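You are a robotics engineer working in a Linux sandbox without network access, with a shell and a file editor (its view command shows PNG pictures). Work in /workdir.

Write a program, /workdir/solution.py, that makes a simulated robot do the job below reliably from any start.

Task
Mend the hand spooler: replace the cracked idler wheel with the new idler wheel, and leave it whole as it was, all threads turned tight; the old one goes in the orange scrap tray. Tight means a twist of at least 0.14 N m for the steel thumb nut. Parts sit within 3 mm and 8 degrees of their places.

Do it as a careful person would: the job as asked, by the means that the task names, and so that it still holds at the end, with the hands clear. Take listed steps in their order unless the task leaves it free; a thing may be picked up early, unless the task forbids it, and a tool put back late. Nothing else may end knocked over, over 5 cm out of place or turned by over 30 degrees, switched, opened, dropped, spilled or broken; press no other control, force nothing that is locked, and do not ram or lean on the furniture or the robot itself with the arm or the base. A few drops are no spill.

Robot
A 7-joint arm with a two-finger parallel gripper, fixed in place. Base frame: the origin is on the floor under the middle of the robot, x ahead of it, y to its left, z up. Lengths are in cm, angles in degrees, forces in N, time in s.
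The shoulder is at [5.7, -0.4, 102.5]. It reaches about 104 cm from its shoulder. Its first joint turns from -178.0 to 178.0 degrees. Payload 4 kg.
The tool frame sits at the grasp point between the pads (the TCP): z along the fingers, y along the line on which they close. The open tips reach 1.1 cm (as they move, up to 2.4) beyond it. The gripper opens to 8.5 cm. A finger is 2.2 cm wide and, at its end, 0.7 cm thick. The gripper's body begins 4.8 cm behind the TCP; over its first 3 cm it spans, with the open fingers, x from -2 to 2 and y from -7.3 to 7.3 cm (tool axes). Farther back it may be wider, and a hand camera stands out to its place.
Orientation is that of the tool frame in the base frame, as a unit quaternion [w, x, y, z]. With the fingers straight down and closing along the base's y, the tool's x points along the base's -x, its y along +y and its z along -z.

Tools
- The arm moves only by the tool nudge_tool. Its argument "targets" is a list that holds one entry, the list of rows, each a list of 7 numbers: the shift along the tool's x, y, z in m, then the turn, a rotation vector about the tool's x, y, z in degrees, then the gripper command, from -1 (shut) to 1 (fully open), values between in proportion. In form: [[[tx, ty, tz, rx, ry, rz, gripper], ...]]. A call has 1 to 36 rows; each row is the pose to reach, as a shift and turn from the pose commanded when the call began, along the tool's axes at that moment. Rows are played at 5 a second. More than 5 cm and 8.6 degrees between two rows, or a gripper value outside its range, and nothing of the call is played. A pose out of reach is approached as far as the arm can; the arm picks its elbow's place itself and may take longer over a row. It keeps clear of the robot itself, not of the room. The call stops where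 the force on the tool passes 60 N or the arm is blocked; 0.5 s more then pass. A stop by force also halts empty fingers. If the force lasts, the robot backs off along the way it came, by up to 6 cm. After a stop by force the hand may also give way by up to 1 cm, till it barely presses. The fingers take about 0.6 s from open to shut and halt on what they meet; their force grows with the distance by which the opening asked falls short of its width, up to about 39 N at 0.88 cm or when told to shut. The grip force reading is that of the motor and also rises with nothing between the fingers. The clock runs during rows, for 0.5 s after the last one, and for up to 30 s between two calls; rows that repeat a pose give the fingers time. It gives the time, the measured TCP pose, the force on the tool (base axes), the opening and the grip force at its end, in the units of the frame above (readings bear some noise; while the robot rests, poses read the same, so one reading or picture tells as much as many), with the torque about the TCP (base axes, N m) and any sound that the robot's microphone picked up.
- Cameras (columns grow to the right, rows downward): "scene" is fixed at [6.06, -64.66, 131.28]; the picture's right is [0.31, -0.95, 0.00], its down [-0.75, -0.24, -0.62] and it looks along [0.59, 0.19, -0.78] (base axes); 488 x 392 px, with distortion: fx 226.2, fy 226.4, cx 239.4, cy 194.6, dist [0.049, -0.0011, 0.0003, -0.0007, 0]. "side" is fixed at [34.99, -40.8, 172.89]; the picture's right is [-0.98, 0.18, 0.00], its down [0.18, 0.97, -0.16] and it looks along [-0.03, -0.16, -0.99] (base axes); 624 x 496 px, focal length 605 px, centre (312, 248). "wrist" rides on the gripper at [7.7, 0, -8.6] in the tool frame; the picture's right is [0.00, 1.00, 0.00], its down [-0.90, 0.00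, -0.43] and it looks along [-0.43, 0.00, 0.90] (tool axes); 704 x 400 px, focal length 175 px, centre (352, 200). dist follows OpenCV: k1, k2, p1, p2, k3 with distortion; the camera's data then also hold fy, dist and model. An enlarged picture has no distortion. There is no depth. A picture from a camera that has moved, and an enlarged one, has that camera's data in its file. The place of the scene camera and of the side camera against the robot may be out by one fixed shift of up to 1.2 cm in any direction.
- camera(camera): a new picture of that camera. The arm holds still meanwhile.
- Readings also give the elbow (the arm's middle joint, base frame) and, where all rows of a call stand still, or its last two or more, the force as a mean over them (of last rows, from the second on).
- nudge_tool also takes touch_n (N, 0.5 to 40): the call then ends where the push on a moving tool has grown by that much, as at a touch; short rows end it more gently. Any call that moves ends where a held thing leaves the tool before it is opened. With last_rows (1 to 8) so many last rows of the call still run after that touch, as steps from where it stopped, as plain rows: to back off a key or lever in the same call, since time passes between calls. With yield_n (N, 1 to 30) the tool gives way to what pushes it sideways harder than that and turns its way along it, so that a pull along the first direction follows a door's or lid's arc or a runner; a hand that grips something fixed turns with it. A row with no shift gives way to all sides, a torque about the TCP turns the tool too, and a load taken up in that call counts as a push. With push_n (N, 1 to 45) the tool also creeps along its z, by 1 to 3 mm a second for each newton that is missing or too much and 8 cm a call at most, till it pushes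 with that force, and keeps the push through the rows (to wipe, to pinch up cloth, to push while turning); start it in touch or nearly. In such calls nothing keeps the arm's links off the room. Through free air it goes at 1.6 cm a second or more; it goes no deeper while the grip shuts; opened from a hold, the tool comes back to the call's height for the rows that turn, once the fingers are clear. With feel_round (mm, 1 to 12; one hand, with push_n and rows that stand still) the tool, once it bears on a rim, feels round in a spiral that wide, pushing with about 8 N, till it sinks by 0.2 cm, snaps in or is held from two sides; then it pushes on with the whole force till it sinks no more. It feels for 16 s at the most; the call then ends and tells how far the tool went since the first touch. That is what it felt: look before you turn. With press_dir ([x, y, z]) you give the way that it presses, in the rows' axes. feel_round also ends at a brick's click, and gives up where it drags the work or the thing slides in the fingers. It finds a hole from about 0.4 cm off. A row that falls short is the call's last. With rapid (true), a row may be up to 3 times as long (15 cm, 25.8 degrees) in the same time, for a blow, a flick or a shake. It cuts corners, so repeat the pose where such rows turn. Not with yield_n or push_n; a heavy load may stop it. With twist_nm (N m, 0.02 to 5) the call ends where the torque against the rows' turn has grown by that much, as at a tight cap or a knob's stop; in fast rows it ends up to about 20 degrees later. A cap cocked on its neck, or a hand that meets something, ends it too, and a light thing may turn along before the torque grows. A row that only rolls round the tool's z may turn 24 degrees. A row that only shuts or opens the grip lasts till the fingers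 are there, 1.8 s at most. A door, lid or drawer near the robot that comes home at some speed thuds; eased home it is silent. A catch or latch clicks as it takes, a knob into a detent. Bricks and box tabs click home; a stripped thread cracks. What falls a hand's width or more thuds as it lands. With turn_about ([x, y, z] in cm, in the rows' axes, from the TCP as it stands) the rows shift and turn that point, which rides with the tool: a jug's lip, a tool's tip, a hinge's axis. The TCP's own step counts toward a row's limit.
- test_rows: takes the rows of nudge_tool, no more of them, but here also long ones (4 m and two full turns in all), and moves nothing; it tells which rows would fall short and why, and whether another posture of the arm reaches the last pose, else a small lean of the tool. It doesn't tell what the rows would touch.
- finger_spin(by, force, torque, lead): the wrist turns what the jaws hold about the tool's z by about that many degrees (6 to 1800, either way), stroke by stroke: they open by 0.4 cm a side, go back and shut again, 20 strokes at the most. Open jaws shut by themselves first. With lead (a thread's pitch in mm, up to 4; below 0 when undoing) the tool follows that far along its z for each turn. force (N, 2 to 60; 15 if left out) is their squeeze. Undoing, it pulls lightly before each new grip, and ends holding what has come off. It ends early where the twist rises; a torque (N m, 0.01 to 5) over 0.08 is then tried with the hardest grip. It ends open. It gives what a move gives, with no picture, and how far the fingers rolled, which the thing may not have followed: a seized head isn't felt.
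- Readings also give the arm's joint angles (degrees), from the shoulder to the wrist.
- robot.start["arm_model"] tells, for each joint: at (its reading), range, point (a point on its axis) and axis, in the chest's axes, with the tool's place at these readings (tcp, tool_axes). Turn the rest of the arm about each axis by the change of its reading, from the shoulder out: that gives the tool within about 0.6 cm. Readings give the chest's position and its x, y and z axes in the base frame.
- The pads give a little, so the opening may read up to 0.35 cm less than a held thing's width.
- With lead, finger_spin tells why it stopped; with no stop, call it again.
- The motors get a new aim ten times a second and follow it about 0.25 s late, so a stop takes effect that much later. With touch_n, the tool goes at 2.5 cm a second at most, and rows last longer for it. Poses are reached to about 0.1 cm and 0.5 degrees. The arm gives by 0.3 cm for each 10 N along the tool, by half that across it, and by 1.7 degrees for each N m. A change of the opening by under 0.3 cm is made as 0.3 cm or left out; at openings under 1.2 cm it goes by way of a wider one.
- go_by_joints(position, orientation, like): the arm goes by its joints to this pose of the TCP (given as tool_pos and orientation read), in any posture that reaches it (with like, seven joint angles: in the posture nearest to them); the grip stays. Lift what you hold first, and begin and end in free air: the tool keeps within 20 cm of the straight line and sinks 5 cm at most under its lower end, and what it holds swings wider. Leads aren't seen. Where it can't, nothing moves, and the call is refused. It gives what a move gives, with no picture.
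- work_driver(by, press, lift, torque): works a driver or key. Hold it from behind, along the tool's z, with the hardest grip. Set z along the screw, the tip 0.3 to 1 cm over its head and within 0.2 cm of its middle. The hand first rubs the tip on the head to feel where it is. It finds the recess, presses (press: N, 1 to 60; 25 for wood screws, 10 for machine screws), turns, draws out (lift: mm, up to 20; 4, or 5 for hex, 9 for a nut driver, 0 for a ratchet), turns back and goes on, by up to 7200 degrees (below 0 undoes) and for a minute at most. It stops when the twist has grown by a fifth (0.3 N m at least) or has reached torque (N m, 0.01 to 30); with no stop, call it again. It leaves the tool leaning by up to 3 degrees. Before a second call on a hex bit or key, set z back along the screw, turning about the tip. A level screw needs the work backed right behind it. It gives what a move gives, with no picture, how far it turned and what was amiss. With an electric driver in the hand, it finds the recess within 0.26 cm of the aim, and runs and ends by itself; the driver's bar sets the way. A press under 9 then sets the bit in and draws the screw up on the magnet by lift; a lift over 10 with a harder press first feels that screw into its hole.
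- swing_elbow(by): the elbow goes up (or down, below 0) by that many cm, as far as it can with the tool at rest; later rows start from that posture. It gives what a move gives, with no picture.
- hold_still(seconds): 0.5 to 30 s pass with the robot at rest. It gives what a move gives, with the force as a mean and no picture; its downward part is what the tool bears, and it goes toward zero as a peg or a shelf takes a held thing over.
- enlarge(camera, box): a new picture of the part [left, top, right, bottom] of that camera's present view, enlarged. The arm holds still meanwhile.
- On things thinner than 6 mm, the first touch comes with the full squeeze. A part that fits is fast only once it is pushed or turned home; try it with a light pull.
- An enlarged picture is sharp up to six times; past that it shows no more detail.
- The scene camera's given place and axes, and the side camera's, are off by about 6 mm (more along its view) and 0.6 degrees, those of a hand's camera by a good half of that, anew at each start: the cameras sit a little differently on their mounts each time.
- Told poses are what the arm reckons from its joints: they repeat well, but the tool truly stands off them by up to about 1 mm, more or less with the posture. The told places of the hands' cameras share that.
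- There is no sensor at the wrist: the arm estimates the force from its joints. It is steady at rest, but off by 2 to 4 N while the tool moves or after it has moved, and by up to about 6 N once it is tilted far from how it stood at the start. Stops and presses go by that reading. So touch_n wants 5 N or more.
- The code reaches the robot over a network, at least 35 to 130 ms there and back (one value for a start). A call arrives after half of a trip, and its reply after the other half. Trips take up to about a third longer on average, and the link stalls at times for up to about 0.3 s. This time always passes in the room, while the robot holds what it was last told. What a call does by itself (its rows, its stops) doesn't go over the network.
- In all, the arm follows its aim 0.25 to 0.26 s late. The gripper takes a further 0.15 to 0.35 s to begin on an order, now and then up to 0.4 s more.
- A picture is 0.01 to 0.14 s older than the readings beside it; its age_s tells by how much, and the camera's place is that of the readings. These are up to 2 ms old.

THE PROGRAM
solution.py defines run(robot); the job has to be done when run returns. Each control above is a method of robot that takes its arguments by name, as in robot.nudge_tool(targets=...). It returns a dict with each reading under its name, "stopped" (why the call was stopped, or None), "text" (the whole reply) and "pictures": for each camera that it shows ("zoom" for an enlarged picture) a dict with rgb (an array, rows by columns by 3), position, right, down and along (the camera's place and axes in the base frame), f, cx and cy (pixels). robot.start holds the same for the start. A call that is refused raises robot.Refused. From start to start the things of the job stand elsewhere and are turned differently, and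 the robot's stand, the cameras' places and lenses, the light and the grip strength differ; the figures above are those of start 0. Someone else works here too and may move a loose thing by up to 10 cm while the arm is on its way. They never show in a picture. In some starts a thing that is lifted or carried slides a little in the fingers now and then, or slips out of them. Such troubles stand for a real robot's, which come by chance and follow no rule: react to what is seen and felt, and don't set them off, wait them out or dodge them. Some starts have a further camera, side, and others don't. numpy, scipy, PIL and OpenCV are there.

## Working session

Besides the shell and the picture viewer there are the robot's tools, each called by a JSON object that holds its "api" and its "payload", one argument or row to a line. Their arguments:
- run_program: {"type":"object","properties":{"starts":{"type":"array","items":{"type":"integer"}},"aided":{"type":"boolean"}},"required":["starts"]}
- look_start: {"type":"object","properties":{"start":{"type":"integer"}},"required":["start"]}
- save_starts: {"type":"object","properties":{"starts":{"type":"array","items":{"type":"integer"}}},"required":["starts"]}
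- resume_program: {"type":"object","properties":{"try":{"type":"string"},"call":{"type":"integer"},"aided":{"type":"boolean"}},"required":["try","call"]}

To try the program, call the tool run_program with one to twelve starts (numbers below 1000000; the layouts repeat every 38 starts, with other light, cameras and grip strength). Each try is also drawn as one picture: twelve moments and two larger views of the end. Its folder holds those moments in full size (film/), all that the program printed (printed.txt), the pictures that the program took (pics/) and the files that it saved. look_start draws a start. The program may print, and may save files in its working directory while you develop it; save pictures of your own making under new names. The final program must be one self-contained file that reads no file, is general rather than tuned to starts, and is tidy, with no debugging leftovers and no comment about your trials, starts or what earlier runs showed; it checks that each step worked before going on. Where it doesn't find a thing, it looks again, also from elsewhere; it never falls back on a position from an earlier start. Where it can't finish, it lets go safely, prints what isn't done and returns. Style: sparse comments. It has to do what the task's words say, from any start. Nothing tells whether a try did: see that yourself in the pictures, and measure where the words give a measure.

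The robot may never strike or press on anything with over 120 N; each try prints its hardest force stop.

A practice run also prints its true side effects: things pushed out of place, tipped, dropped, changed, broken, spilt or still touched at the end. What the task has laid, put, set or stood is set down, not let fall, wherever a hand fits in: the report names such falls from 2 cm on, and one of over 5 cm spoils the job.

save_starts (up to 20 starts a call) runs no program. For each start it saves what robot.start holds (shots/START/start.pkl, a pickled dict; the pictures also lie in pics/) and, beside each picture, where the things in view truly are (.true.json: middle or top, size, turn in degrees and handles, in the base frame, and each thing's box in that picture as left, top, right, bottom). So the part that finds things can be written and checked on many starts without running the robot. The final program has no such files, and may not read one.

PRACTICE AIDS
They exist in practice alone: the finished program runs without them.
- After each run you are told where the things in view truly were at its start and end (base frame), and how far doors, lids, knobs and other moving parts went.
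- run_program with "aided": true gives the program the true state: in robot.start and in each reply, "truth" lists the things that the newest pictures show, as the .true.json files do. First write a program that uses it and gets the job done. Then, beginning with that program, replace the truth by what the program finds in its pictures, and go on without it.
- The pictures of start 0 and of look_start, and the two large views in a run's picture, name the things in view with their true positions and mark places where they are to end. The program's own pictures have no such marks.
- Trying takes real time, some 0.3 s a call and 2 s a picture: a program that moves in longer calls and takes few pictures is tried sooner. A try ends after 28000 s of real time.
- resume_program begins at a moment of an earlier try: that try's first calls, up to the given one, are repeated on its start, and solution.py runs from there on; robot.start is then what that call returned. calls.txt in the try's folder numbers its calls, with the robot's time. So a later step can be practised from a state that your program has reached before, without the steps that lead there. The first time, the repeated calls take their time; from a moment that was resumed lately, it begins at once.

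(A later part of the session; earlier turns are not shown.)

```bash
cd /workdir && sed -n 1,420p dev/main.py
```

```text
"""Mend the hand spooler: thumb nut off, cracked idler into the tray, new idler on, nut tight.

Lengths are in cm, angles in degrees. A part's place is the middle of its upper face.
"""
import math
from collections import namedtuple

import cv2
import numpy as np
from scipy.optimize import least_squares
from scipy.spatial.transform import Rotation as Rot

Part = namedtuple('Part', 'name rims width height opening')
Face = namedtuple('Face', 'centre normal score')

NUT = Part('thumb nut', (0.325, 1.145), 2.5, 1.67, 3.8)
OLD = Part('cracked wheel', (0.468, 1.5), 4.4, 1.13, 5.7)
NEW = Part('new wheel', (0.468, 1.5), 4.4, 1.13, 5.7)

# The nut's outline as radius and depth: bore, face, chamfer, knurl, underside, collar, its end, bore.
NUT_PROFILE = ((0, 0), (0.325, 0), (1.145, 0), (1.25, 0.1), (1.25, 1.05),
               (0.73, 1.05), (0.73, 1.67), (0.325, 1.67), (0, 1.67))
KNURL = 0.55                # middle of the knurl, under the nut's face
CRANK_RIMS, PULLEY_RIMS = (3.47, 3.92), (1.16,)
CRANK_TO_STUD, CRANK_TO_PULLEY = 6.25, 9.75
WHEELS = ((-CRANK_TO_STUD, 3.92), (0, 2.2), (3.5, 1.16))    # along the row from the stud; radius
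PLATE_SIZE, PLATE_TO_STUD = (19.0, 8.5), 1.8
PLATE, DECK = 1.6, 3.95     # upper faces of the spooler's plate and of its wheels, over the table
NUT_SEAT = 5.77             # upper face of the tight nut, over the table
THREAD = 0.6                # length of thread that the nut runs down
TIGHT = 0.14                # N m
TRAY_SIZE, TRAY_RIM, TRAY_FLOOR = (11.0, 8.5), 2.0, 0.4
TABLE_HEIGHTS = (74, 71, 77, 68, 80, 65, 83)

TIPS = 2.4                  # shut fingertips, beyond the TCP
HAND, REACH = 31.0, 71.3    # TCP to wrist; shoulder to wrist
ROLL_LIMIT = 162
WIND_UP = 1.7               # degrees that the arm gives for each N m
HIGH, LOW = 11.3, 8.5       # TCP over the table: clear of the crank's handle; clear of the stud
DIP, LIFT = -22, 53         # how far the hand leans near the table, the camera's side down and up
# Knuckles, camera and wrist: ahead, aside and back from the fingertips.
HAND_OUTLINE = ((0, 7.5, 7), (5, 4, 12), (8, 2, 11), (10.5, 1, 11), (-3, 3, 12), (-4, 3, 20), (-4, 3, 30))
UP = np.array([0.0, 0.0, 1.0])
LEVEL = np.zeros(3)


class Unfinished(Exception):
    """The job can't go on."""


    """This attempt at a step failed; another may work."""


class Slipped(Again):
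    def __init__(self, part):
        super().__init__(f'the {part.name} slipped out of the fingers')
        self.part = part


def wrap(angle):
    return (angle + 180) % 360 - 180


def unit(angle):
    return np.array([math.cos(math.radians(angle)), math.sin(math.radians(angle)), 0.0])


def bearing(vector):
    return math.degrees(math.atan2(vector[1], vector[0]))


def apart(a, b):
    return math.hypot(a[0] - b[0], a[1] - b[1])


def at_height(point, z):
    return np.array([point[0], point[1], z])


def turned(rotation):
    return Rot.from_rotvec(rotation, degrees=True).as_matrix()


def tilt_between(a, b):
    axis = np.cross(a, b)
    size = np.linalg.norm(axis)
    return axis * math.degrees(math.atan2(size, a @ b)) / max(size, 1e-9)


def slant(normal):
    return math.degrees(math.atan2(np.linalg.norm(normal[:2]), normal[2]))


def slanted(tilts, every):
    return [turned(tilt * unit(way)) @ UP for tilt in tilts for way in range(0, 360, every)]


def tool_axes(heading, lean=LEVEL):
    """Fingers down, the camera's side towards heading, then leant by a rotation vector."""
    return turned(lean) @ np.array([unit(heading), unit(heading - 90), -UP]).T


# ---------------------------------------------------------------- pictures

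class View:
    def __init__(self, picture, mount=np.zeros(6), grey=None):
        self.rgb = np.asarray(picture['rgb'], np.float32)
        self.grey = np.median(np.diff(np.log(self.rgb + 5)).reshape(-1, 2), 0) if grey is None else grey
        self.told = (np.array(picture['position'], float),
                     np.array([picture['right'], picture['down'], picture['along']], float).T)
        self.f, self.middle = picture['f'], np.array([picture['cx'], picture['cy']]) - 0.5
        self.correct(mount)

    def correct(self, mount):
        eye, axes = self.told
        self.eye, self.axes = eye + axes @ mount[:3], axes @ turned(mount[3:])

    def pixel(self, points):
        d = (points - self.eye) @ self.axes
        return self.middle + self.f * d[..., :2] / np.maximum(d[..., 2:], 1e-3)

    def hit(self, pixels, point, normal=UP):
        xy = (pixels - self.middle) / self.f
        rays = np.concatenate([xy, np.ones_like(xy[..., :1])], -1) @ self.axes.T
        return self.eye + rays * ((point - self.eye) @ normal / (rays @ normal))[..., None]

    def tints(self, rgb):
        """Redness and yellowness against the room's grey."""
        return np.moveaxis(self.grey - np.diff(np.log(rgb + 5)), -1, 0)

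    def grain(self, point):
        return np.linalg.norm(point - self.eye) / self.f

    def sees(self, points, rows=1.0):
        height, width = self.rgb.shape[:2]
        uv = self.pixel(points)
        return ((uv > 2) & (uv < [width - 3, rows * height - 3])).all(-1)

    def sample(self, points):
        uv = np.clip(self.pixel(points), -9, 9999).astype(np.float32)
        return cv2.remap(self.rgb, uv[..., 0], uv[..., 1], cv2.INTER_LINEAR, borderMode=cv2.BORDER_REPLICATE)


def plane_axes(normal):
    return turned(tilt_between(UP, normal)).T[:2]


def plane_grid(centre, half, step, normal=UP):
    ticks = np.arange(-round(half / step), round(half / step) + 1) * step
    return centre + np.stack(np.meshgrid(ticks, ticks), -1) @ plane_axes(normal)


def spokes(normal, count=72):
    angles = np.linspace(0, 2 * np.pi, count, endpoint=False)
    return np.stack([np.cos(angles), np.sin(angles)], -1) @ plane_axes(normal)


def edge_field(view, grid):
    """The directions of edges on a plane as doubled angles, whatever their contrast."""
    image = cv2.GaussianBlur(np.log(view.sample(grid) + 25), (0, 0), 1.0)
    gx, gy = cv2.Sobel(image, -1, 1, 0, scale=0.125), cv2.Sobel(image, -1, 0, 1, scale=0.125)
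    xx, yy, xy = (gx * gx).sum(2), (gy * gy).sum(2), (gx * gy).sum(2)
    weight = view.sees(grid) / (xx + yy + 0.025 ** 2)
    return (xx - yy) * weight, 2 * xy * weight


def ring_score(field, radii, step):
    """For each cell, how well rings of these radii round it follow the edges: 1 at best."""
    size = int(max(radii) / step + 3)
    y, x = np.mgrid[-size:size + 1, -size:size + 1]
    rings = [np.exp(-0.5 * ((np.hypot(x, y) - r / step) / 0.7) ** 2) for r in radii]
    weight, twice = np.mean([ring / ring.sum() for ring in rings], 0), 2 * np.arctan2(y, x)
    return sum(cv2.filter2D(f, -1, (weight * k).astype(np.float32), borderType=cv2.BORDER_CONSTANT)
               for f, k in zip(field, (np.cos(twice), np.sin(twice))))


def peaks(score, least, gap, most):
    score, found = score.copy(), []
    while len(found) < most and score.max() >= least:
        row, column = np.unravel_index(score.argmax(), score.shape)
        found.append((row, column))
        cv2.circle(score, (int(column), int(row)), int(gap), -1, -1)
    return found


def rim_pixels(view, centre, normal, radius, window):
    """The edge nearest to a circle along each spoke, within window pixels."""
    out, grain = spokes(normal), view.grain(centre)
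    ticks = np.arange(-2 * window - 7, 2 * window + 8) / 2
    lines = centre + out[:, None] * (radius + ticks * grain)[None, :, None]
    aside = np.cross(normal, out)[:, None] * grain
    profile = cv2.GaussianBlur(sum(view.sample(lines + k * aside) for k in range(-2, 3)) / 5, (9, 1), 2.0)
    slope = np.linalg.norm(np.gradient(profile, axis=1), axis=2)
    crest = (slope >= np.roll(slope, 1, 1)) & (slope > np.roll(slope, -1, 1)) & (np.abs(ticks) <= window)
    merit = np.sqrt(slope) * crest * np.exp(-(ticks / window) ** 2)
    rows, best = np.arange(len(out)), np.clip(merit.argmax(1), 1, len(ticks) - 2)
    a, b, c = (slope[rows, best + k] for k in (-1, 0, 1))
    offset = ticks[best] + 0.25 * (a - c) / np.minimum(a - 2 * b + c, -1e-6)
    return view.pixel(centre + out * (radius + offset * grain)[:, None])[(merit.max(1) > 0) & (b > 0.8)]


def misfit(view, rims, radii, centre, normal=UP):
    gaps = [np.linalg.norm(view.hit(p, centre, normal) - centre, axis=1) - r for p, r in zip(rims, radii)]
    return np.concatenate(gaps) / view.grain(centre)


def fit_face(view, centre, radii, normal=UP, tilts=False):
    """Place (and tilt) of a face with concentric rims; its score is the share of the rims seen."""
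    for window in (6, 4, 3):
        rims = [rim_pixels(view, centre, normal, r, window) for r in radii]
        if sum(map(len, rims)) < 24:
            return Face(centre, normal, 0.0)
        across = plane_axes(normal)

        def pose(x):
            return centre + x[:3], turned(10 * x[3:] @ across) @ normal if tilts else normal

        fit = least_squares(lambda x: misfit(view, rims, radii, *pose(x)), np.zeros(5 if tilts else 3),
                            loss='cauchy', f_scale=0.6, max_nfev=40)
        if np.abs(fit.x).max() > 3:
            return Face(centre, normal, 0.0)
        centre, normal = pose(fit.x)
    return Face(centre, normal, np.exp(-(fit.fun / 1.5) ** 2).sum() / (72 * len(radii)))


def find_face(view, guess, radii, half, lifts=(0,), normals=(UP,)):
    """The best such face within half of the guess, sought at these heights and tilts."""
    step, seeds = max(0.045, 1.5 * view.grain(guess)), []
    for lift in lifts:
        middle = view.hit(view.pixel(guess), guess + lift * UP)
        for normal in normals:
            grid = plane_grid(middle, half + max(radii) + 0.2, step, normal)
            score = ring_score(edge_field(view, grid), radii, step)
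            score[np.linalg.norm(grid - middle, axis=2) > half] = -1
            cell = np.unravel_index(score.argmax(), score.shape)
            seeds.append(Face(grid[cell], normal, score[cell]))
    seeds = sorted((seed for seed in seeds if seed.score > 0.3), key=lambda seed: -seed.score)[:5]
    faces = [fit_face(view, seed.centre, radii, seed.normal, len(normals) > 1) for seed in seeds]
    dbg('   face', radii[-1], *[f'{s.score:.2f}>{f.score:.2f}@{f.centre[2]:.2f}' for s, f in zip(seeds, faces)]) #D
    if not faces:
        return Face(guess, UP, 0.0)
    best = max(faces, key=lambda face: face.score)
    return fit_face(view, best.centre, radii, best.normal, len(normals) > 1)


NUT_RESTS = [UP, *slanted([180], 360), *slanted((51, 90), 12), *slanted((70, 110, 131), 20), *slanted((22, 158), 45)]


def line_field(grey):
    """Like edge_field, but thinned, so that ribs and rims stand out from shading."""
    image = cv2.GaussianBlur(np.log(grey + 25), (0, 0), 0.7)
    gx, gy = cv2.Sobel(image, -1, 1, 0, scale=0.125), cv2.Sobel(image, -1, 0, 1, scale=0.125)
    xx, yy, xy = (cv2.GaussianBlur(a, (0, 0), 0.8) for a in (gx * gx, gy * gy, gx * gy))
    return np.dstack([xx - yy, 2 * xy]) / (xx + yy + cv2.GaussianBlur(xx + yy, (0, 0), 2.5) + 0.02 ** 2)[..., None]


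def nut_sketch(normal, toward, step):
    """A drawing of the nut as seen from that direction, on a ground of 100."""
    along, around = np.arange(0, len(NUT_PROFILE) - 1, 1 / 48), np.arange(480) * 2 * np.pi / 480
    radius, depth = (np.interp(along, range(len(NUT_PROFILE)), values) for values in zip(*NUT_PROFILE))
    points = (spokes(normal, 480)[:, None] * radius[:, None] + normal * (KNURL - depth)[:, None]).reshape(-1, 3)
    stripes = np.sin(np.outer(around, [0, 0, 0, 24, 0, 12, 0, 0])) * 25 * (1 - (normal @ toward) ** 2)
    shades = (stripes + [20, 140, 110, 70, 50, 90, 130, 20])[:, along.astype(int)].ravel()
    order, size = np.argsort(points @ toward), 2 * round(1.6 / step) + 1
    columns, rows = np.floor(points[order] @ plane_axes(toward).T * 2 / step).astype(int).T + size
    image = np.full((2 * size, 2 * size), 100, np.float32)
    image[rows, columns] = shades[order]
    return cv2.resize(image, (size, size), interpolation=cv2.INTER_AREA)


def match_nut(view, guess, half, floors, normals):
    """For each normal, the nut that fits best near the guess, resting at one of these heights."""
    toward, step = (view.eye - guess) / np.linalg.norm(view.eye - guess), max(0.035, view.grain(guess))
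    grids = [plane_grid(view.hit(view.pixel(guess), (z + 1.1) * UP), half + 1.6, step, toward) for z in floors]
    fields, nuts = [line_field(view.sample(grid).mean(2)) for grid in grids], []
    for normal in normals:
        sketch = nut_sketch(normal, toward, step)
        lines, mask = line_field(sketch), cv2.dilate(np.float32(sketch != 100), np.ones((7, 7)))
        weight, fits = (lines ** 2).sum(), []
        for z, grid, field in zip(floors, grids, fields):
            busy = cv2.matchTemplate((field ** 2).sum(2), mask, cv2.TM_CCORR).clip(0)
            score = cv2.matchTemplate(field, lines, cv2.TM_CCORR) / np.sqrt((busy + 0.05 * weight) * weight)
            row, column = np.add(np.unravel_index(score.argmax(), score.shape), len(sketch) // 2)
            fits.append((score.max(), z, view.pixel(grid[row, column])))
        score, z, pixel = max(fits, key=lambda fit: fit[0])
        rest = max(r * np.linalg.norm(normal[:2]) + (d - KNURL) * normal[2] for r, d in NUT_PROFILE)
        nuts.append(Face(view.hit(pixel, (z + rest) * UP) + KNURL * normal, normal, score))
    return sorted(nuts, key=lambda nut: -nut.score)


def is_wheel(view, face, part):
    """Both wheels have a brass hub; the cracked one has a brown tyre, the new one a black."""
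    hub, tyre = (np.median(view.sample(face.centre + spokes(face.normal)[None] * r)[0], 0) for r in (1.2, 1.8))
    brass = view.tints(hub).sum() > 0.5 or hub[0] > max(230, 1.5 * tyre[0])
    dbg('tyre', hub, tyre, view.tints(hub).sum(), view.tints(tyre).sum()) #D
    return brass and (view.tints(tyre).sum() > 0.32) == (part is OLD)


def find_tray(view, table, slack=4.0):
    """Middle of the tray's floor and the bearing of its long side."""
    red, yellow = view.tints(cv2.GaussianBlur(view.rgb, (0, 0), 1.0))
    mask = ((red > 0.42) & (yellow > 0.08) & (yellow < 0.9 * red + 0.1)).astype(np.uint8)
    found = []
    for outline in cv2.findContours(mask, cv2.RETR_EXTERNAL, cv2.CHAIN_APPROX_NONE)[0]:
        if len(outline) < 30:
            continue
        rim = view.hit(outline[:, 0], (table + TRAY_RIM) * UP)[:, :2].astype(np.float32)
        middle, (a, b), angle = cv2.minAreaRect(rim)
        wrong = abs(max(a, b) - TRAY_SIZE[0]) + abs(min(a, b) - TRAY_SIZE[1])
        if wrong < slack and cv2.contourArea(rim) > 0.75 * a * b:
            found.append((wrong, at_height(middle, table + TRAY_FLOOR), angle if a > b else angle + 90))
    return min(found, key=lambda f: f[0])[1:] if found else None


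def spooler_spots(view, table, step=0.15):
    """Where a crank and a pulley seem to be, the likeliest first."""
    grid = plane_grid(at_height(view.eye, table + DECK), 48, step)
    field = edge_field(view, grid)
    crank, pulley = ring_score(field, CRANK_RIMS, step), ring_score(field, PULLEY_RIMS, step)
    idler = ring_score(field, (2.2,), step)
    pulley, idler = (cv2.dilate(s, np.ones((3, 3))) for s in (pulley, idler))
    ways, spots = spokes(UP, 360), []
    for row, column in peaks(crank, 0.28, 3 / step, 6):
        def around(score, distance):
            uv = ([column, row] + ways[None, :, :2] * distance / step).astype(np.float32)
            return cv2.remap(score, uv[..., 0], uv[..., 1], cv2.INTER_LINEAR)[0]

        score = around(pulley, CRANK_TO_PULLEY) + around(idler, CRANK_TO_STUD)
        spots.append((crank[row, column] + 0.5 * score.max(), grid[row, column]))
    return [spot for score, spot in sorted(spots, key=lambda s: -s[0]) if score > 0.5]


def part_spots(view, part, centre, half):
    step = 0.07 if part is NUT else 0.12
    grid = plane_grid(centre, half, step)
    radii = (part.rims[0], part.width / 2 - 0.05) if part is NUT else (*part.rims, part.width / 2)
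    score = ring_score(edge_field(view, grid), radii, step)
    return [grid[cell] for cell in peaks(score, 0.3, 2.5 / step, 5)]


def clutter(views, grid):
    """0 on bare table, 1 on anything else, 0.5 where unseen; later pictures go over earlier ones."""
    result = np.full(grid.shape[:2], 0.5, np.float32)
    for view in views:
        seen = view.sees(grid, rows=0.53)
        if seen.mean() < 0.1:
            continue
        image = cv2.GaussianBlur(np.log(view.sample(grid) + 15), (0, 0), 1.0)
        odd = image - np.median(image[seen], 0)
        edges = np.abs(image - cv2.GaussianBlur(image, (0, 0), 2.5)).mean(2)
        busy = (np.abs(odd.mean(2)) > 0.5) | (np.ptp(odd, axis=2) > 0.25) | (edges > 0.025)
        result[seen] = busy[seen]
    return result


def fit_mount(sightings, top):
    """How the hand camera truly sits, and where the nut is, from views of its face at a known height."""
    views = [view for view, _ in sightings]
    holes = [view.pixel(centre) for view, centre in sightings]
    spread = np.r_[[0.5] * 3, [0.35] * 3]

    def nut(x):
        for view in views:
            view.correct(x[:6])
        return at_height(x[6:], top[2])

    def by_holes(x):
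        centre = nut(x)
        return np.concatenate([x[:6] / spread] + [(v.hit(h, centre) - centre)[:2] / 0.015 for v, h in zip(views, holes)])

    def by_rims(x):
        centre = nut(x)
        return np.concatenate([x[:6] / spread] * 25 + [misfit(v, r, NUT.rims, centre) / 0.6 for v, r in zip(views, rims)])

    x = least_squares(by_holes, np.r_[np.zeros(6), top[:2]], loss='soft_l1').x
    for window in (4, 3):
        rims = [[rim_pixels(view, nut(x), UP, r, window) for r in NUT.rims] for view in views]
        x = least_squares(by_rims, x, loss='cauchy').x
    dbg('mount', x, np.abs(by_holes(x)[6:]).max()) #D
    if np.median(np.abs(by_holes(x)[6:])) > 3:
        raise Again('the views of the nut disagree')
    return x[:6], nut(x)


# ---------------------------------------------------------------- arm

class Arm:
    def __init__(self, robot):
        self.robot, self.jaws, self.load = robot, 1.0, None
        self.read(robot.start)
        joints = np.array(robot.start['arm_model']['point']) + robot.start['chest position']
        self.shoulder = at_height(joints[0], joints[1][2])
        self.mount = np.zeros(6)
        self.first = View(robot.start['pictures']['wrist']), self.position, self.axes

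    def read(self, reply):
        w, x, y, z = reply['orientation']
        self.reply, self.position = reply, np.array(reply['tool_pos'], float)
        self.axes = Rot.from_quat([x, y, z, w]).as_matrix()
        self.lean = tilt_between(-UP, self.axes[:, 2])
        self.heading = bearing(turned(-self.lean) @ self.axes[:, 0])
        return reply['stopped']

    def azimuth(self, position):
        return bearing(position - self.shoulder)

    def roll(self, position, heading=None):
        """The last joint's angle at that pose."""
        roll = self.reply['joint angles'][6] - wrap(self.azimuth(position) - self.azimuth(self.position))
        return roll if heading is None else wrap(roll + heading - self.heading)

    def overreach(self, position, axes):
        return np.linalg.norm(position - HAND * axes[:, 2] - self.shoulder) - REACH

    def least_lean(self, position):
        outward = unit(self.azimuth(position) - 90)
        for angle in np.arange(0, 40, 0.5):
            if self.overreach(position, tool_axes(0, angle * outward)) < 0:
                return angle * outward
```

```bash
cd /workdir && sed -n 420,800p dev/main.py
```

```text
                return angle * outward
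        raise Unfinished('a place is out of reach')

    def holds(self, part):
        return part.height - 0.35 < self.reply['grip_width'] < part.width + 0.4 and self.jaws < -0.9

    def play(self, rows, **options):
        rows = [[*map(float, row), self.jaws] for row in rows]
        stopped = self.read(self.robot.nudge_tool(targets=[rows], **options))
        trace(self, options) #D
        if self.load and not self.holds(self.load):
            part, self.load = self.load, None
            raise Slipped(part)
        return stopped

    def move(self, position, heading=None, lean=None, step=4.0, **options):
        """A straight move; true if a touch that was asked for ended it."""
        lean = self.least_lean(position) if lean is None else lean
        while True:
            turn = np.clip(self.roll(position, heading), -ROLL_LIMIT, ROLL_LIMIT) - self.roll(position)
            shift, tip = position - self.position, lean - self.lean
            count = math.ceil(max(1, np.linalg.norm(shift) / step, (abs(turn) + np.linalg.norm(tip)) / 7))
            rows = []
            for share in np.arange(1, min(count, 24) + 1) / count:
                axes = tool_axes(self.heading + share * turn, self.lean + share * tip)
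                rows.append([*(share * shift @ self.axes / 100),
                             *Rot.from_matrix(self.axes.T @ axes).as_rotvec(degrees=True)])
            stopped = self.play(rows + rows[-1:] * (0 if options else 2), **options)
            if stopped and not options:
                raise Again(f'the arm was stopped: {stopped}')
            if stopped or count <= 24:
                return bool(stopped)

    def lower(self, position, lean=None, step=0.2, touch=6.0, early=0.5):
        """Go down gently. A touch more than early above the aim counts only if it holds again."""
        for _ in range(5):
            before = self.position[2]
            if not self.move(position, lean=lean, step=step, touch_n=touch):
                return self.position[2] - position[2] > 0.17
            if self.position[2] - position[2] < early or before - self.position[2] < 0.08:
                break
        return True

    def rise(self, z):
        if self.position[2] < z - 0.2:
            position = at_height(self.position, z)
            reachable = self.overreach(position, self.axes) < 0
            self.move(position, lean=self.lean if reachable else None, step=2.0)

    def open(self, width):
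        self.load, self.jaws = None, width / 4.25 - 1
        self.play([[0] * 6] * 2)

    def shut(self):
        self.jaws = -1.0
        self.play([[0] * 6] * 3)

    def take(self, part):
        self.shut()
        if not self.holds(part):
            self.open(part.opening)
            raise Again(f'the fingers missed the {part.name}')
        self.load = part

    def spin(self, **options):
        stopped = self.read(self.robot.finger_spin(**options))
        trace(self, options) #D
        width = self.reply['grip_width']
        self.jaws = -1.0 if self.reply['finger_force'] > 8 else width / 4.25 - 1
        return stopped or ''

    def look(self):
        return View(self.robot.camera(camera='wrist')['pictures']['wrist'], self.mount, self.first[0].grey)

    def zoom(self, point, radius):
        view, position, axes = self.first
        view.correct(self.mount)
        point = position + axes @ ((point - self.position) @ self.axes)
        height, width = view.rgb.shape[:2]
        half = np.clip(radius / view.grain(point), 34, height / 2)
        u, v = np.clip(view.pixel(point), half, [width - half, height - half])
        reply = self.robot.enlarge(camera='wrist', box=[float(x) for x in (u - half, v - half, u + half, v + half)])
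        return View(reply['pictures']['zoom'], self.mount, view.grey)


# ---------------------------------------------------------------- job

class Job:
    def __init__(self, robot):
        self.robot, self.arm = robot, Arm(robot)
        self.table = TABLE_HEIGHTS[0]
        self.views, self.places = [], {}
        self.stud = self.axis = self.pulley = self.tray = None

    # Looking

    def look(self):
        self.views.append(self.arm.look())
        return self.views[-1]

    def sweep(self, azimuth):
        """Pictures of the bench from above, spreading out from that azimuth."""
        arm = self.arm
        for radius, height in ((36, 29), (48, 31)):
            for offset in (0, -25, 25, -50, 50, -75, 75, -105, 105):
                way = azimuth + offset
                goal = at_height(arm.shoulder + radius * unit(way), self.table + height)
                arm.rise(self.table + 16)
                while abs(swing := wrap(way - arm.azimuth(arm.position))) > 45:
                    between = arm.azimuth(arm.position) + math.copysign(40, swing)
                    arm.move(at_height(arm.shoulder + 42 * unit(between), goal[2]), between, 22 * unit(between - 90))
                arm.move(goal, way, 22 * unit(way - 90))
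                yield self.look()

    def sight(self, part, guess, half=1.5, lifts=(-0.3, 0, 0.3), normals=(UP,)):
        """The part's upper face, if it is near the guess."""
        view = self.arm.zoom(guess, half + part.width / 2)
        face = find_face(view, guess, part.rims, half, lifts, normals)
        dbg('sight', part.name, face) #D
        if part is NUT:
            return face if face.score > 0.7 else None
        return face if face.score > 0.5 and is_wheel(view, face, part) else None

    def sight_lying(self, part, guess, half):
        """The part near the guess, on whatever it lies and however it is tilted."""
        if part is NUT:
            view, floors = self.arm.zoom(guess, half + 1.8), self.table + np.array([0, PLATE, DECK])
            rough = match_nut(view, guess, half, floors, NUT_RESTS)
            knurl = rough[0].centre - KNURL * rough[0].normal
            floors = [z for z in floors if self.bears(view.hit(view.pixel(knurl), (z + 1) * UP) - UP)] or floors
            face = match_nut(view, knurl, 0.4, floors, [nut.normal for nut in rough[:10]])[0]
            dbg('nut', face, bearing(face.normal)) #D
            if face.score < 0.35:
                return None
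            if face.score < 0.48 or slant(face.normal) < 30:
                face = self.sight(NUT, face.centre, 0.8, (-1, -0.5, 0, 0.5, 1), (face.normal, UP))
        else:
            face = (self.sight(part, guess, half, (-1.5, -0.5, 0, 0.5, 1.5, 3, 4.5), (UP, UP))
                    or self.sight(part, guess, half, (0, 1.5, 4), slanted((14, 28), 45)))
        if not face or not self.may_lie(part, face.centre):
            return None
        self.places[part] = face.centre
        return face

    def may_lie(self, part, point):
        """False out of reach, in the air, inside the spooler, and where a look-alike is known to be."""
        others = [self.pulley] + [place for other, place in self.places.items() if other not in (part, NUT)]
        return (apart(point, self.arm.shoulder) < 86
                and self.ground(point + 0.9 * spokes(UP, 8)).min() - 0.5 < point[2] < self.table + 8
                and not any(apart(point, other) < 1.2 and point[2] < other[2] + 0.9 for other in others))

    def crank(self):
        return at_height(self.stud, self.table + DECK) - CRANK_TO_STUD * unit(self.axis)

    def sight_rims(self, guess, radii):
        """Middle of the crank or the pulley, on the plane of the deck."""
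        view = self.arm.zoom(guess, radii[-1] + 1.2)
        face = find_face(view, guess, radii, 1.2, (-0.15, 0.15))
        dbg('rims', radii, face) #D
        return view.hit(view.pixel(face.centre), guess) if face.score > 0.5 else None

    def sight_spooler(self, view, table):
        for spot in spooler_spots(view, table)[:3]:
            close = self.arm.zoom(spot, 12)
            crank = find_face(close, spot, CRANK_RIMS, 1.0, lifts=(-1.5, -0.75, 0, 0.75, 1.5))
            dbg('crank', crank) #D
            if crank.score < 0.5:
                continue
            grid = plane_grid(crank.centre, 12.5, 0.08)
            score = ring_score(edge_field(close, grid), PULLEY_RIMS, 0.08)
            span = np.linalg.norm(grid - crank.centre, axis=2)
            score[np.abs(span - CRANK_TO_PULLEY) > 0.7] = -1
            cell = np.unravel_index(score.argmax(), score.shape)
            dbg('pulley', grid[cell], score[cell], span[cell]) #D
            if score[cell] > 0.4:
                crank, self.pulley = (close.eye + (point - close.eye) * CRANK_TO_PULLEY / span[cell]
                                      for point in (crank.centre, grid[cell]))
                self.axis = bearing(self.pulley - crank)
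                self.stud = crank + CRANK_TO_STUD * unit(self.axis)
                return True
        return False

    def ground(self, points):
        """The height of the table or the spooler at these points."""
        along, across = unit(self.axis), unit(self.axis + 90)
        x, y = (points - self.stud) @ along, (points - self.stud) @ across
        wheels = np.any([np.hypot(x - at, y) < radius for at, radius in WHEELS], 0)
        plate = (np.abs(x + PLATE_TO_STUD) < PLATE_SIZE[0] / 2) & (np.abs(y) < PLATE_SIZE[1] / 2)
        return self.table + np.where(wheels, DECK, PLATE * plate)

    def bears(self, point):
        return np.isclose(self.ground(point + 0.5 * spokes(UP, 8)), point[2]).any()

    def sight_loose(self, view, part, near, half, misses=()):
        """Look at the view's likeliest spots for the part, but for those that misled twice."""
        return any(self.sight_lying(part, spot, 1.2)
                   for spot in part_spots(view, part, at_height(near, self.table + part.height), half)
                   if sum(apart(spot, miss) < 1.5 for miss in misses) < 2)

    def survey(self):
        arm = self.arm
        hints = [find_tray(View(picture), self.table) for picture in self.robot.start['pictures'].values()]
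        hint = next((tray[0] for tray in hints if tray), arm.position)
        for count, view in enumerate(self.sweep(arm.azimuth(hint))):
            for table in TABLE_HEIGHTS[:1 if count < 3 else None]:
                if NUT not in self.places and self.sight_spooler(view, table):
                    top = self.stud + (NUT_SEAT - DECK) * UP
                    if self.sight(NUT, top, 0.5):
                        self.table, self.places[NUT] = self.stud[2] - DECK, top
            self.tray = find_tray(view, self.table) or self.tray
            if NUT in self.places and NEW not in self.places:
                self.sight_loose(view, NEW, self.stud, 45)
            if count and self.tray and NEW in self.places:
                return
        raise Unfinished('the spooler, the new wheel or the tray was not found')

    def search(self, sighted, near):
        """Look from higher up, then from elsewhere, until sighted(view) is true."""
        arm = self.arm
        arm.rise(self.table + HIGH)
        for offset in (0, 110, -110):
            heading = arm.azimuth(near) + offset
            inward = min(max(apart(near, arm.shoulder) - 58, 0), 14) * unit(arm.azimuth(near))
            arm.move(at_height(near - inward - 5 * unit(heading), self.table + 19), heading)
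            if sighted(self.look()):
                return
        if not any(sighted(view) for view in self.sweep(arm.azimuth(near))):
            raise Unfinished('a thing was not found again')

    def find(self, part):
        """Come over a part that lies somewhere, and return its upper face."""
        misses = []
        while len(misses) < 8:
            guess = self.places[part]
            self.travel(at_height(guess, max(self.table + HIGH + 1, guess[2] + 8)),
                        self.arm.azimuth(guess) + (60 if len(misses) % 2 else -60) if misses else None)
            if face := self.sight_lying(part, guess, 2.5):
                return face
            misses.append(guess)
            self.search(lambda view: (self.sight_loose(self.arm.zoom(guess, 12), part, guess, 15, misses)
                                      or self.sight_loose(view, part, self.arm.position, 35, misses)), guess)
        raise Unfinished(f'the {part.name} was not found')

    def locate_stud(self):
        """The stud's place from the crank and the pulley, seen from the side of their row."""
        for _ in range(4):
            heading = min((self.axis + 90, self.axis - 90), key=lambda h: abs(self.arm.roll(self.stud, h)))
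            self.travel(at_height(self.stud - 3 * unit(heading), self.table + HIGH), heading)
            stud = at_height(self.stud, self.table + DECK)
            crank = self.sight_rims(self.crank(), CRANK_RIMS)
            pulley = self.sight_rims(at_height(self.pulley, stud[2]), PULLEY_RIMS)
            if crank is not None and pulley is not None and abs(apart(crank, pulley) - CRANK_TO_PULLEY) < 0.15:
                seen = crank + (pulley - crank) * CRANK_TO_STUD / CRANK_TO_PULLEY
                dbg('stud', ((seen - stud) * 10) @ np.array([unit(self.axis), unit(self.axis + 90), unit(heading)]).T, apart(crank, pulley), wrap(bearing(pulley - crank) - self.axis)) #D
                self.stud = (seen + stud) / 2 if apart(seen, stud) < 0.07 else seen
                self.axis, self.pulley = bearing(pulley - crank), pulley
                return
            self.search(lambda view: self.sight_spooler(view, self.table), self.stud)
        raise Unfinished('the spooler was not found again')

    def spooler_shift(self):
        """How far the pulley or the crank is seen from where it was; infinite if neither is seen."""
        for guess, radii in ((self.pulley, PULLEY_RIMS), (self.crank(), CRANK_RIMS)):
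            seen = self.sight_rims(guess, radii)
            if seen is not None:
                dbg('shift', apart(seen, guess)) #D
                return apart(seen, guess)
        return math.inf

    def in_hand(self):
        """The held part's face in the tool's frame."""
        arm, part = self.arm, self.arm.load
        guess = arm.position + 1.2 * arm.axes[:, 2]
        view = arm.zoom(guess, 2.5)
        normals = [arm.axes @ turned([0, tilt, 0]) @ -UP for tilt in range(-32, 33, 8)]
        face = find_face(view, guess, part.rims, 1.5, (-0.4, 0, 0.4), normals)
        face = Face((face.centre - arm.position) @ arm.axes, face.normal @ arm.axes, face.score)
        dbg('in hand', face.centre, tilt_between(-UP, face.normal), face.score) #D
        return face if face.score > 0.4 else None

    def clutter(self, centre, half, step=0.25):
        for view in self.views:
            view.correct(self.arm.mount)
        grid = plane_grid(at_height(centre, self.table), half, step)
        return clutter(self.views, grid), grid

    def free_spots(self):
        """Patches of bare table near the spooler and away from its crank, the best first."""
        busy, grid = self.clutter(self.stud, 24)
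        room = 0.25 * cv2.distanceTransform(np.pad(busy == 0, 1).astype(np.uint8), cv2.DIST_L2, 5)[1:-1, 1:-1]
        for part, place in self.places.items():
            if part is not self.arm.load:
                room = np.minimum(room, np.linalg.norm((grid - place)[..., :2], axis=2) - 4)
        radius = np.linalg.norm((grid - self.arm.shoulder)[..., :2], axis=2)
        merit = (10 + np.minimum(room, 6.5) - 0.15 * np.linalg.norm((grid - self.stud)[..., :2], axis=2)
                 - ((grid - self.stud) @ unit(self.axis) < -2))
        cells = peaks(merit * ((room > 2.8) & (radius > 36) & (radius < 67)), 1, 16, 8)
        if not cells:
            raise Unfinished('there is no free place on the table')
        dbg('free', grid[cells[0]], room[cells[0]]) #D
        show('free', busy, cells[0]) #D
        return [grid[cell] for cell in cells]

    def crowding(self, centre, half, part):
        """A function that rates a grasp: low where the hand keeps far from other things."""
        arm = self.arm
        busy, grid = self.clutter(centre, half)
        busy, tip = cv2.GaussianBlur(busy, (0, 0), 3), part.opening / 2 + 1
        fingers = [(x, y, back) for x in (-1.1, 0, 1.1) for y, back in ((tip - 0.9, 0), (tip, 0), (tip + 0.7, 2))]
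        fingers, outline = (np.array([(x, side * y, -back) for side in (-1, 1) for x, y, back in points])
                            for points in (fingers, ((0, tip, 0), (0, tip + 1.5, 4), *HAND_OUTLINE)))

        def rate(floor, heading, lean):
            axes = tool_axes(heading, lean)
            points, tips = outline @ axes.T, floor + UP + fingers @ axes.T
            columns, rows = np.clip((floor + points - grid[0, 0]) / 0.25, 0, len(grid) - 1).astype(int).T[:2]
            beyond = (abs(arm.roll(floor, heading)) > ROLL_LIMIT - 4
                      or not -36 < arm.overreach(floor + 3 * UP, axes) < 0.5)
            return (busy[rows, columns] @ np.maximum(3 * np.exp(-points[:, 2] / 6), 0.2)
                    + 3 * np.sum(tips[:, 2] < self.ground(tips) - 0.1)
                    + 0.002 * abs(wrap(heading - arm.heading)) + 100 * beyond)

        return rate

    def best_heading(self, floor, part, headings=range(0, 360, 10)):
        rate, lean = self.crowding(floor, 14, part), self.arm.least_lean(floor + 3 * UP)
        return min(headings, key=lambda heading: rate(floor, heading, lean) + 0.6 * abs(lean @ unit(heading)))

    def spooler_heading(self):
        """Fingers across the row of wheels, the camera on the pulley's side."""
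        return min((self.axis + k for k in (0, 8, -8, 16, -16, 24, -24)),
                   key=lambda heading: max(abs(self.arm.roll(self.stud, heading)), ROLL_LIMIT - 6))

    # Handling

    def travel(self, position, heading=None, lean=None):
        """A load is carried low, unless it has to pass the crank's handle."""
        arm = self.arm
        handle = self.crank() - unit(self.axis)
        low = arm.load and min(apart(point, handle) for point in np.linspace(arm.position, position)) > 6.8
        clear = self.table + (LOW if low else HIGH)
        arm.rise(clear)
        arm.move(at_height(position, max(position[2], clear)), heading, lean, step=2.0 if arm.load else 4.0)
        if clear > position[2] + 0.1:
            arm.move(position, lean=lean, step=2.5)

    def grasp(self, part, face, depth):
        """From over the part: shut on it with the fingertips that far under its upper face."""
        arm = self.arm
        arm.open(part.opening)
        arm.move(face.centre + (TIPS + 1.3) * UP, step=2.5)
        seen = self.sight(part, face.centre, normals=(face.normal, UP))
        if not seen or apart(seen.centre, face.centre) > 0.6:
            raise Again(f'the {part.name} is no longer where it was')
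        lean = arm.least_lean(seen.centre + TIPS * UP)
        axes = tool_axes(arm.heading, lean)
        reach = TIPS if part is NUT else TIPS - 0.2
        depth -= np.abs(axes[2, :2]) @ [1.1, part.width / 2 + 0.7]
        goal = seen.centre - (reach - depth) * axes[:, 2]
        arm.move(goal - 1.6 * axes[:, 2], lean=lean)
        if arm.lower(goal, lean, step=0.4, touch=8.0, early=0.15) and arm.position[2] > goal[2] + 0.4:
            raise Again(f'the fingers met something at the {part.name}')
        arm.take(part)

    def stand_up(self, face):
        """Take the fallen nut, and put it down turned as far upright as the hand can lean."""
        arm = self.arm
        knurl, rate = face.centre - KNURL * face.normal, self.crowding(face.centre, 20, NUT)

        def turns(heading, lean):
            """The lean to put it down with after that grasp, and the nut's tilt that is then left."""
            x, y, z = face.normal @ tool_axes(heading, lean)
            needed = (math.degrees(math.atan2(x, -z)) + 130) % 360 - 130
            turn = np.clip(needed, DIP, LIFT)
            return (0, 140) if abs(y) > 0.6 or abs(needed - turn) > 112 else (turn, abs(needed - turn))

        ways = range(0, 360, 10) if slant(face.normal) > 150 else (0, 10, -10, 180, 90, -90)
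        heading, lean = min(((heading, arm.least_lean(knurl + 3 * UP) + dip * unit(heading - 90))
                             for heading in np.add(bearing(face.normal), ways) for dip in (0, DIP)),
                            key=lambda grasp: rate(knurl - 0.9 * UP, *grasp) + turns(*grasp)[1] / 20)
        dbg('stand up', heading, lean, rate(knurl - 0.9 * UP, heading, lean), turns(heading, lean)) #D
```

```bash
cd /workdir && sed -n 800,1141p dev/main.py; cat dev/debug.py; cat build.py; cat dl.sh lg.sh
```

```text
        dbg('stand up', heading, lean, rate(knurl - 0.9 * UP, heading, lean), turns(heading, lean)) #D
        down = tool_axes(heading, lean)[:, 2]
        arm.open(NUT.opening)
        self.travel(knurl - (TIPS + 4) * down, heading, lean)
        arm.move(knurl - (TIPS + 1.8) * down, lean=lean)
        if arm.lower(knurl - (TIPS - 0.6) * down, lean, step=0.3, early=1.0):
            arm.move(arm.position + 0.2 * UP, lean=lean)
        arm.take(NUT)
        held, turn = (knurl - arm.position) @ arm.axes, turns(heading, lean)[0]
        arm.rise(self.table + LOW)

        rate = self.crowding(self.stud, 40, NUT)
        spot, heading = min(((spot, arm.azimuth(spot) + side * way) for spot in self.free_spots()
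                             for side in (-1, 1) for way in range(45, 110, 15)),
                            key=lambda at: 0.03 * apart(at[0], knurl)
                            + sum(rate(*at, angle * unit(at[1] - 90)) for angle in (turn, DIP)))
        lean = turn * unit(heading - 90)
        dbg('lay', spot, heading, turn, held, rate(spot, heading, lean)) #D
        goal = spot + 1.3 * UP - tool_axes(heading, lean) @ held
        self.travel(at_height(spot, self.table + LOW), heading)
        arm.move(goal + 1.8 * UP, lean=lean)
        if not arm.lower(goal - 1.5 * UP, lean, early=2.0):
            raise Again('nothing bore the nut')
        dbg('laid', arm.position - goal) #D
        arm.open(NUT.opening)
        arm.rise(arm.position[2] + 4)
        self.places[NUT] = spot + 1.3 * UP

    def pick(self, part):
        arm = self.arm
        for _ in range(6):
            face = self.find(part)
            self.look()
            if part is not NUT or slant(face.normal) < 30:
                break
            self.stand_up(face)
        else:
            raise Unfinished('the nut does not stay upright')
        if face.centre[2] > self.table + 3:
            self.locate_stud()
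        on_stud, floor = apart(face.centre, self.stud) < 1, face.centre - part.height * UP
        if on_stud:
            heading = self.spooler_heading()
        elif slant(face.normal) > 6:
            heading = self.best_heading(floor, part, [bearing(face.normal), bearing(-face.normal)])
        else:
            heading = self.best_heading(floor, part)
        self.travel(at_height(face.centre, max(self.table + HIGH, face.centre[2] + 5)), heading)
        self.grasp(part, face, 1.3 if on_stud or part is NUT else part.height - 0.1)
        if on_stud:
            self.draw_off(2.6)
        arm.rise(self.table + LOW)

    def draw_off(self, by):
        """Lift the held part off the stud, unless it brings the spooler with it."""
        arm, part = self.arm, self.arm.load
        top = arm.position + by * UP
        for _ in range(4):
            before = arm.position[2]
            if not arm.move(top, lean=arm.lean, step=0.3, touch_n=7):
                return
            if arm.position[2] - before < 0.1:
                break
        arm.open(part.opening)
        raise Again(f'the {part.name} sticks on the stud')

    def pose_for(self, held, place, heading):
        """TCP and lean that bring the held part level to that place."""
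        lean = tilt_between(tool_axes(heading) @ held.normal, UP)
        if np.linalg.norm(lean) < 1.0:
            lean = LEVEL
        return place - tool_axes(heading, lean) @ held.centre, lean

    def set_down(self, floor, heading):
        arm, part = self.arm, self.arm.load
        place = self.places[part] = floor + part.height * UP
        self.travel(at_height(floor, self.table + LOW), heading)
        arm.move(place + 3.5 * UP, step=2.5)
        held = self.in_hand() or Face(1.2 * UP, -UP, 0)
        goal, lean = self.pose_for(held, place, arm.heading)
        if arm.overreach(goal + UP, tool_axes(arm.heading, lean)) > 0:
            lean = arm.least_lean(goal + 2 * UP)
            goal = place - tool_axes(arm.heading, lean) @ held.centre
        arm.move(goal + 1.3 * UP, lean=lean)
        if not arm.lower(goal - 0.5 * UP, lean, early=0.8):
            dbg('no touch') #D
            arm.rise(self.table + LOW)
            raise Again(f'nothing bore the {part.name}')
        dbg('set down', arm.position - goal) #D
        arm.open(part.opening - 0.4)
        arm.rise(arm.position[2] + 3)

    def park(self):
        part = self.arm.load
        spot = self.free_spots()[0]
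        self.set_down(spot, self.best_heading(spot, part))
        if not self.sight(part, self.places[part], 1.0):
            raise Again(f'the {part.name} does not stand where it was put')

    def fetch(self, part, heading):
        """Bring a part over the stud, held squarely, and return how it sits in the hand."""
        def squarely_held():
            held = self.in_hand()
            if not held or slant(-held.normal) > 3 or abs(held.centre[0]) > 0.5:
                self.park()
                raise Again(f'the {part.name} sat askew in the fingers')
            return held

        self.locate_stud()
        if self.arm.load is not part:
            self.pick(part)
        squarely_held()
        self.travel(at_height(self.stud, self.table + LOW), heading())
        if self.spooler_shift() > 0.12:
            self.locate_stud()
            self.travel(at_height(self.stud, self.table + LOW), heading())
        return squarely_held()

    def over_nut(self, heading=None):
        """Centre the open hand on the nut on the stud; returns the nut's height over its seat."""
        face = self.sight(NUT, self.places[NUT], 0.8)
        if not face:
            raise Again('the nut is not on the stud')
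        self.places[NUT] = face.centre
        self.arm.move(face.centre + 1.15 * UP, heading, LEVEL)
        dbg('nut at', face.centre - self.stud, face.centre[2] - self.table - NUT_SEAT) #D
        return face.centre[2] - self.table - NUT_SEAT

    def reach_nut(self):
        """Bring the open hand round the nut; false if the nut is not on the stud."""
        arm = self.arm
        face = self.find(NUT)
        if abs(face.centre[2] - self.table - NUT_SEAT - THREAD / 2) > 0.6:
            return False
        self.locate_stud()
        if apart(face.centre, self.stud) > 0.3 or slant(face.normal) > 6:
            return False
        arm.open(NUT.opening)
        self.travel(face.centre + 3.7 * UP, arm.azimuth(self.stud))
        self.over_nut()
        return True

    def spin_off(self):
        arm = self.arm
        for _ in range(14):
            if 'come off' in arm.spin(by=-360, force=30, torque=0.6, lead=-1):
                arm.load = NUT
                return self.draw_off(1.2)
            self.over_nut()
        raise Unfinished('the nut does not come off')

    def start_thread(self):
        arm = self.arm
        held = self.fetch(NUT, lambda: arm.azimuth(self.stud) + 140)
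        place = self.places[NUT] = at_height(self.stud, self.table + NUT_SEAT + THREAD)
        goal, lean = self.pose_for(held, place, arm.heading)
        arm.move(goal + 0.6 * UP, lean=lean)
        if not arm.lower(goal - 0.5 * UP, lean, step=0.15, early=0.7):
            raise Again('the nut did not meet the stud')
        dbg('nut down', arm.position - goal) #D
        axis = -UP @ arm.axes
        arm.play([[0, 0, 0, *(axis * angle)] for angle in range(8, 265, 8)], push_n=5,
                 turn_about=[float(x) for x in held.centre])
        dbg('nut turned', arm.position - goal) #D
        arm.open(NUT.opening)

    def spin_home(self):
        arm = self.arm
        gap, stalls = self.over_nut(arm.azimuth(self.stud)), 0
        for _ in range(8):
            stopped = arm.spin(by=720, force=20, torque=0.2, lead=1)
            before, gap = gap, self.over_nut()
            stalls = stalls + 1 if before - gap < 0.05 else 0
            if gap < 0.08 and (stalls or 'twist' in stopped):
                return
            if stalls == 2:
                break
        self.spin_off()
        raise Again('the nut does not run down its thread')

    def wring(self):
        """A short turn with the hardest grip; the twist shows in how the arm springs on when it lets go."""
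        arm = self.arm
        self.over_nut(self.spooler_heading() + 8)
        arm.shut()
        arm.play([[0, 0, 0, 0, 0, min(angle, 16)] for angle in range(2, 24, 2)])
        wound = arm.heading
        m = arm.reply['moment'][2], arm.reply['finger_force'] #D
        arm.open(NUT.opening)
        dbg('twist', wrap(wound - arm.heading) / WIND_UP, m[0] - arm.reply['moment'][2], m[1], yaws(arm)) #D
        return wrap(wound - arm.heading) / WIND_UP

    # Steps

    def measure(self):
        """Calibrate the hand camera on the nut, and feel the nut's height."""
        arm = self.arm
        guess, way = at_height(self.stud, self.table + NUT_SEAT), arm.azimuth(self.stud)
        arm.open(5.0)
        self.travel(guess + 8.2 * UP, way)
        face = self.sight(NUT, guess, 2.5, lifts=(-1.2, -0.6, 0, 0.6, 1.2))
        if not face:
            self.search(lambda view: self.sight_spooler(view, self.table), self.stud)
            raise Again('the nut was not seen on the spooler')
        top, sightings = face.centre, []
        for turn, height in ((0, 4), (80, 4), (80, 8), (-80, 8), (-80, 4)):
            arm.move(top + height * UP, way + turn)
            view = arm.zoom(top, 3)
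            face = find_face(view, top, NUT.rims, 2.0, lifts=(-1, -0.5, 0, 0.5, 1))
            dbg('hole', face) #D
            if face.score > 0.4:
                sightings.append((view, face.centre))
        if len(sightings) < 4:
            raise Again('the nut was not seen from all sides')
        top = np.mean([centre for _, centre in sightings], 0)
        arm.shut()
        arm.move(top + (TIPS + 1.3) * UP)
        if not arm.lower(top + (TIPS - 2.2) * UP, step=0.15, early=0):
            raise Again('the nut was not felt')
        felt = arm.position[2] - TIPS
        arm.rise(felt + 3.6)
        dbg('felt', felt, top) #D
        arm.mount, top = fit_mount(sightings, at_height(top, felt))
        self.table, self.places[NUT] = top[2] - NUT_SEAT, top
        self.stud = self.places[OLD] = at_height(top, self.table + DECK)
        self.pulley = self.stud + (CRANK_TO_PULLEY - CRANK_TO_STUD) * unit(self.axis)

    def take_nut_off(self):
        if self.arm.load is not NUT and self.reach_nut():
            self.spin_off()
        if self.arm.load is not NUT:
            self.pick(NUT)
        self.park()

    def scrap_old_wheel(self):
        arm = self.arm
        if arm.load is not OLD:
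            self.pick(OLD)

        def sighted(view):
            tray = find_tray(view, self.table, 1.8)
            self.tray = tray or self.tray
            return tray is not None

        floor, side = self.tray
        heading = self.best_heading(floor, OLD, [side + k + 90 * s for k in (-15, 0, 15) for s in (-1, 1)])
        self.travel(at_height(floor - 5 * unit(heading), self.table + LOW), heading)
        if not sighted(self.look()):
            self.search(sighted, floor)
        dbg('tray', floor, self.tray) #D
        floor, side = self.tray
        heading = self.best_heading(floor, OLD, [side + k + 90 * s for k in (-15, 0, 15) for s in (-1, 1)])
        self.set_down(floor, heading)
        offset = self.find(OLD).centre - floor
        dbg('in tray', offset) #D
        if abs(offset @ unit(side)) > 3.2 or abs(offset @ unit(side + 90)) > 1.9 or offset[2] > OLD.height + 0.6:
            raise Again('the cracked wheel does not lie in the tray')

    def fit_new_wheel(self):
        arm = self.arm
        held = self.fetch(NEW, self.spooler_heading)
        goal, lean = self.pose_for(held, self.stud, arm.heading)
        arm.move(goal + 2.5 * UP, lean=lean)
        arm.lower(goal - 0.3 * UP, lean)
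        dbg('wheel down', arm.position - goal) #D
        for width in (1.2, 3):
            if arm.position[2] > goal[2] + 0.2:
                arm.play([[0] * 6] * 3, push_n=8, feel_round=width)
                dbg('wheel felt', width, arm.position - goal) #D
        if arm.position[2] > goal[2] + 1.4:
            raise Again('the new wheel did not find the stud')
        arm.open(NEW.opening)
        self.places[NEW] = self.stud
        arm.move(self.stud + 4.5 * UP, step=1.5)
        face = self.sight(NEW, self.stud, 0.8, lifts=(0, 0.6, 1.2))
        dbg('wheel at', face and face.centre - self.stud) #D
        if not face or face.centre[2] > self.stud[2] + 0.15:
            raise Again('the new wheel is not home')

    def put_nut_on(self):
        if self.arm.load is NUT or apart(self.places[NUT], self.stud) > 3 or not self.reach_nut():
            self.start_thread()
        self.spin_home()

    def tighten(self):
        if not self.reach_nut():
            raise Unfinished('the nut is not on the stud')
        proofs = 0
        for _ in range(20):
            proofs += self.wring() > TIGHT + 0.03
            dragged = 0.3 < self.spooler_shift() < math.inf
            if proofs == 3 or (proofs and dragged):
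                return
            if dragged:
                break
        raise Unfinished('the twist on the nut was not felt')

    def attempt(self, step, tries=9):
        for left in reversed(range(tries)):
            try:
                dbg('==', step.__name__) #D
                return step()
            except Again as trouble:
                dbg('AGAIN', trouble) #D
                if isinstance(trouble, Slipped):
                    self.places[trouble.part] = at_height(self.arm.position, self.table + trouble.part.height)
                if not left:
                    raise Unfinished(trouble) from None

    def withdraw(self):
        """Put down what is still held, and leave the hand open over the bench."""
        arm = self.arm
        if arm.load:
            try:
                self.park()
            except (Again, Unfinished):
                arm.lower(at_height(arm.position, self.table + TIPS), step=0.4)
        arm.open(min(arm.reply['grip_width'] + 1.2, 8.5))
        arm.rise(self.table + 15)


def run(robot):
    job = Job(robot)
    steps = [(job.survey, 'finding the parts'),
             (job.measure, 'measuring the spooler'),
             (job.take_nut_off, 'taking the thumb nut off'),
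             (job.scrap_old_wheel, 'putting the cracked wheel in the tray'),
             (job.fit_new_wheel, 'fitting the new wheel'),
             (job.put_nut_on, 'putting the nut back on'),
             (job.tighten, 'tightening the nut')]
    try:
        while steps:
            job.attempt(steps[0][0])
            steps.pop(0)
    except (Unfinished, robot.Refused) as trouble:
        print(f'Stopped: {trouble}. Not done: {", ".join(name for _, name in steps)}.')
    try:
        job.withdraw()
    except (Again, Unfinished, robot.Refused) as trouble:
        print(f'The hand could not withdraw: {trouble}.')
    if not steps:
        print('The spooler is mended.')

np.set_printoptions(precision=2, suppress=True, linewidth=220)
_LOG = open('log.txt', 'w')
_N = [0]; _T = {}
def _fmt(a):
    if isinstance(a, Face): return f'<{a.centre} {slant(a.normal):.1f}d q{a.score:.2f}>'
    if isinstance(a, (float, np.floating)): return f'{a:.2f}'
    return str(a)
def dbg(*a):
    s = ' '.join(map(_fmt, a)); _LOG.write(s + '\n'); _LOG.flush()
    if a[0] == 'AGAIN': print(s)
def trace(arm, options):
    r = arm.reply
    extra = [l for l in r['text'].split('\n') if 'reach' in l or 'sound' in l or 'heard' in l]
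    T = r.get('truth') or []
    t = ''
    for x in T:
        if x['name'].startswith(('steel', 'new idler', 'cracked', 'orange')) or x['name'] == 'hand spooler':
            k = x['name'][:3]; c = np.array(x['centre']); rel = (c - arm.position) @ arm.axes
            held = arm.load is not None and np.linalg.norm(rel) < 3.5
            key = tuple(np.round(rel if held else c, 1)) + (x.get('tilt'),)
            if k not in _T or np.abs(np.array(key[:3]) - _T[k][:3]).max() > 0.15 or key[3] != _T[k][3]:
                t += f" {k}{'*' if held else ''}{np.array(key[:3])}t{key[3]}"; _T[k] = key
    _LOG.write(f"      t{r['clock']} {arm.position} h{arm.heading:.1f} l{np.linalg.norm(arm.lean):.1f} j3 {r['joint angles'][2]:.0f} j7 {r['joint angles'][6]:.0f} w{r['grip_width']} F{r['force']} {options or ''} {(r['stopped'] or '')[:60]} {extra or ''} {t}\n"); _LOG.flush()
def yaws(arm):
    return [x.get('yaw') for x in arm.reply.get('truth') or [] if x['name'] in ('steel thumb nut', 'hand spooler')]
def show(name, busy, cell):
    im = np.repeat((busy * 255).astype(np.uint8)[..., None], 3, 2); cv2.circle(im, (int(cell[1]), int(cell[0])), 5, (0, 0, 255), -1)
    _N[0] += 1; cv2.imwrite(f'{name}{_N[0]}.png', im)
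import sys,re
src=open('dev/main.py').read()
if 'final' in sys.argv:
    src=''.join(l for l in src.splitlines(True) if not l.rstrip().endswith('#D'))
else:
    src+=open('dev/debug.py').read()
    for a in sys.argv[1:]: src+=open(a).read()
open('solution.py','w').write(src)
compile(src,'solution.py','exec')
# condensed drop log
grep -h "^DROP\|^nut <\|^stand up\|^lay\|^laid\|^AGAIN\|^GOT\|^FAILED" runs/$1/log.txt | sed -e 's/  */ /g' -e 's/\[ /[/g' | cut -c1-110 | head -${2:-60}
# usage: lg.sh run pattern before after
grep -v "   face\|^tyre" runs/$1/log.txt | grep -m1 -B$3 -A$4 "$2" | sed -e 's/ j3 [-0-9]* j7 [-0-9]*//' -e 's/stopped in row.*as much[a-z ]*/STOP/' -e 's/  */ /g' | cut -c1-200
```

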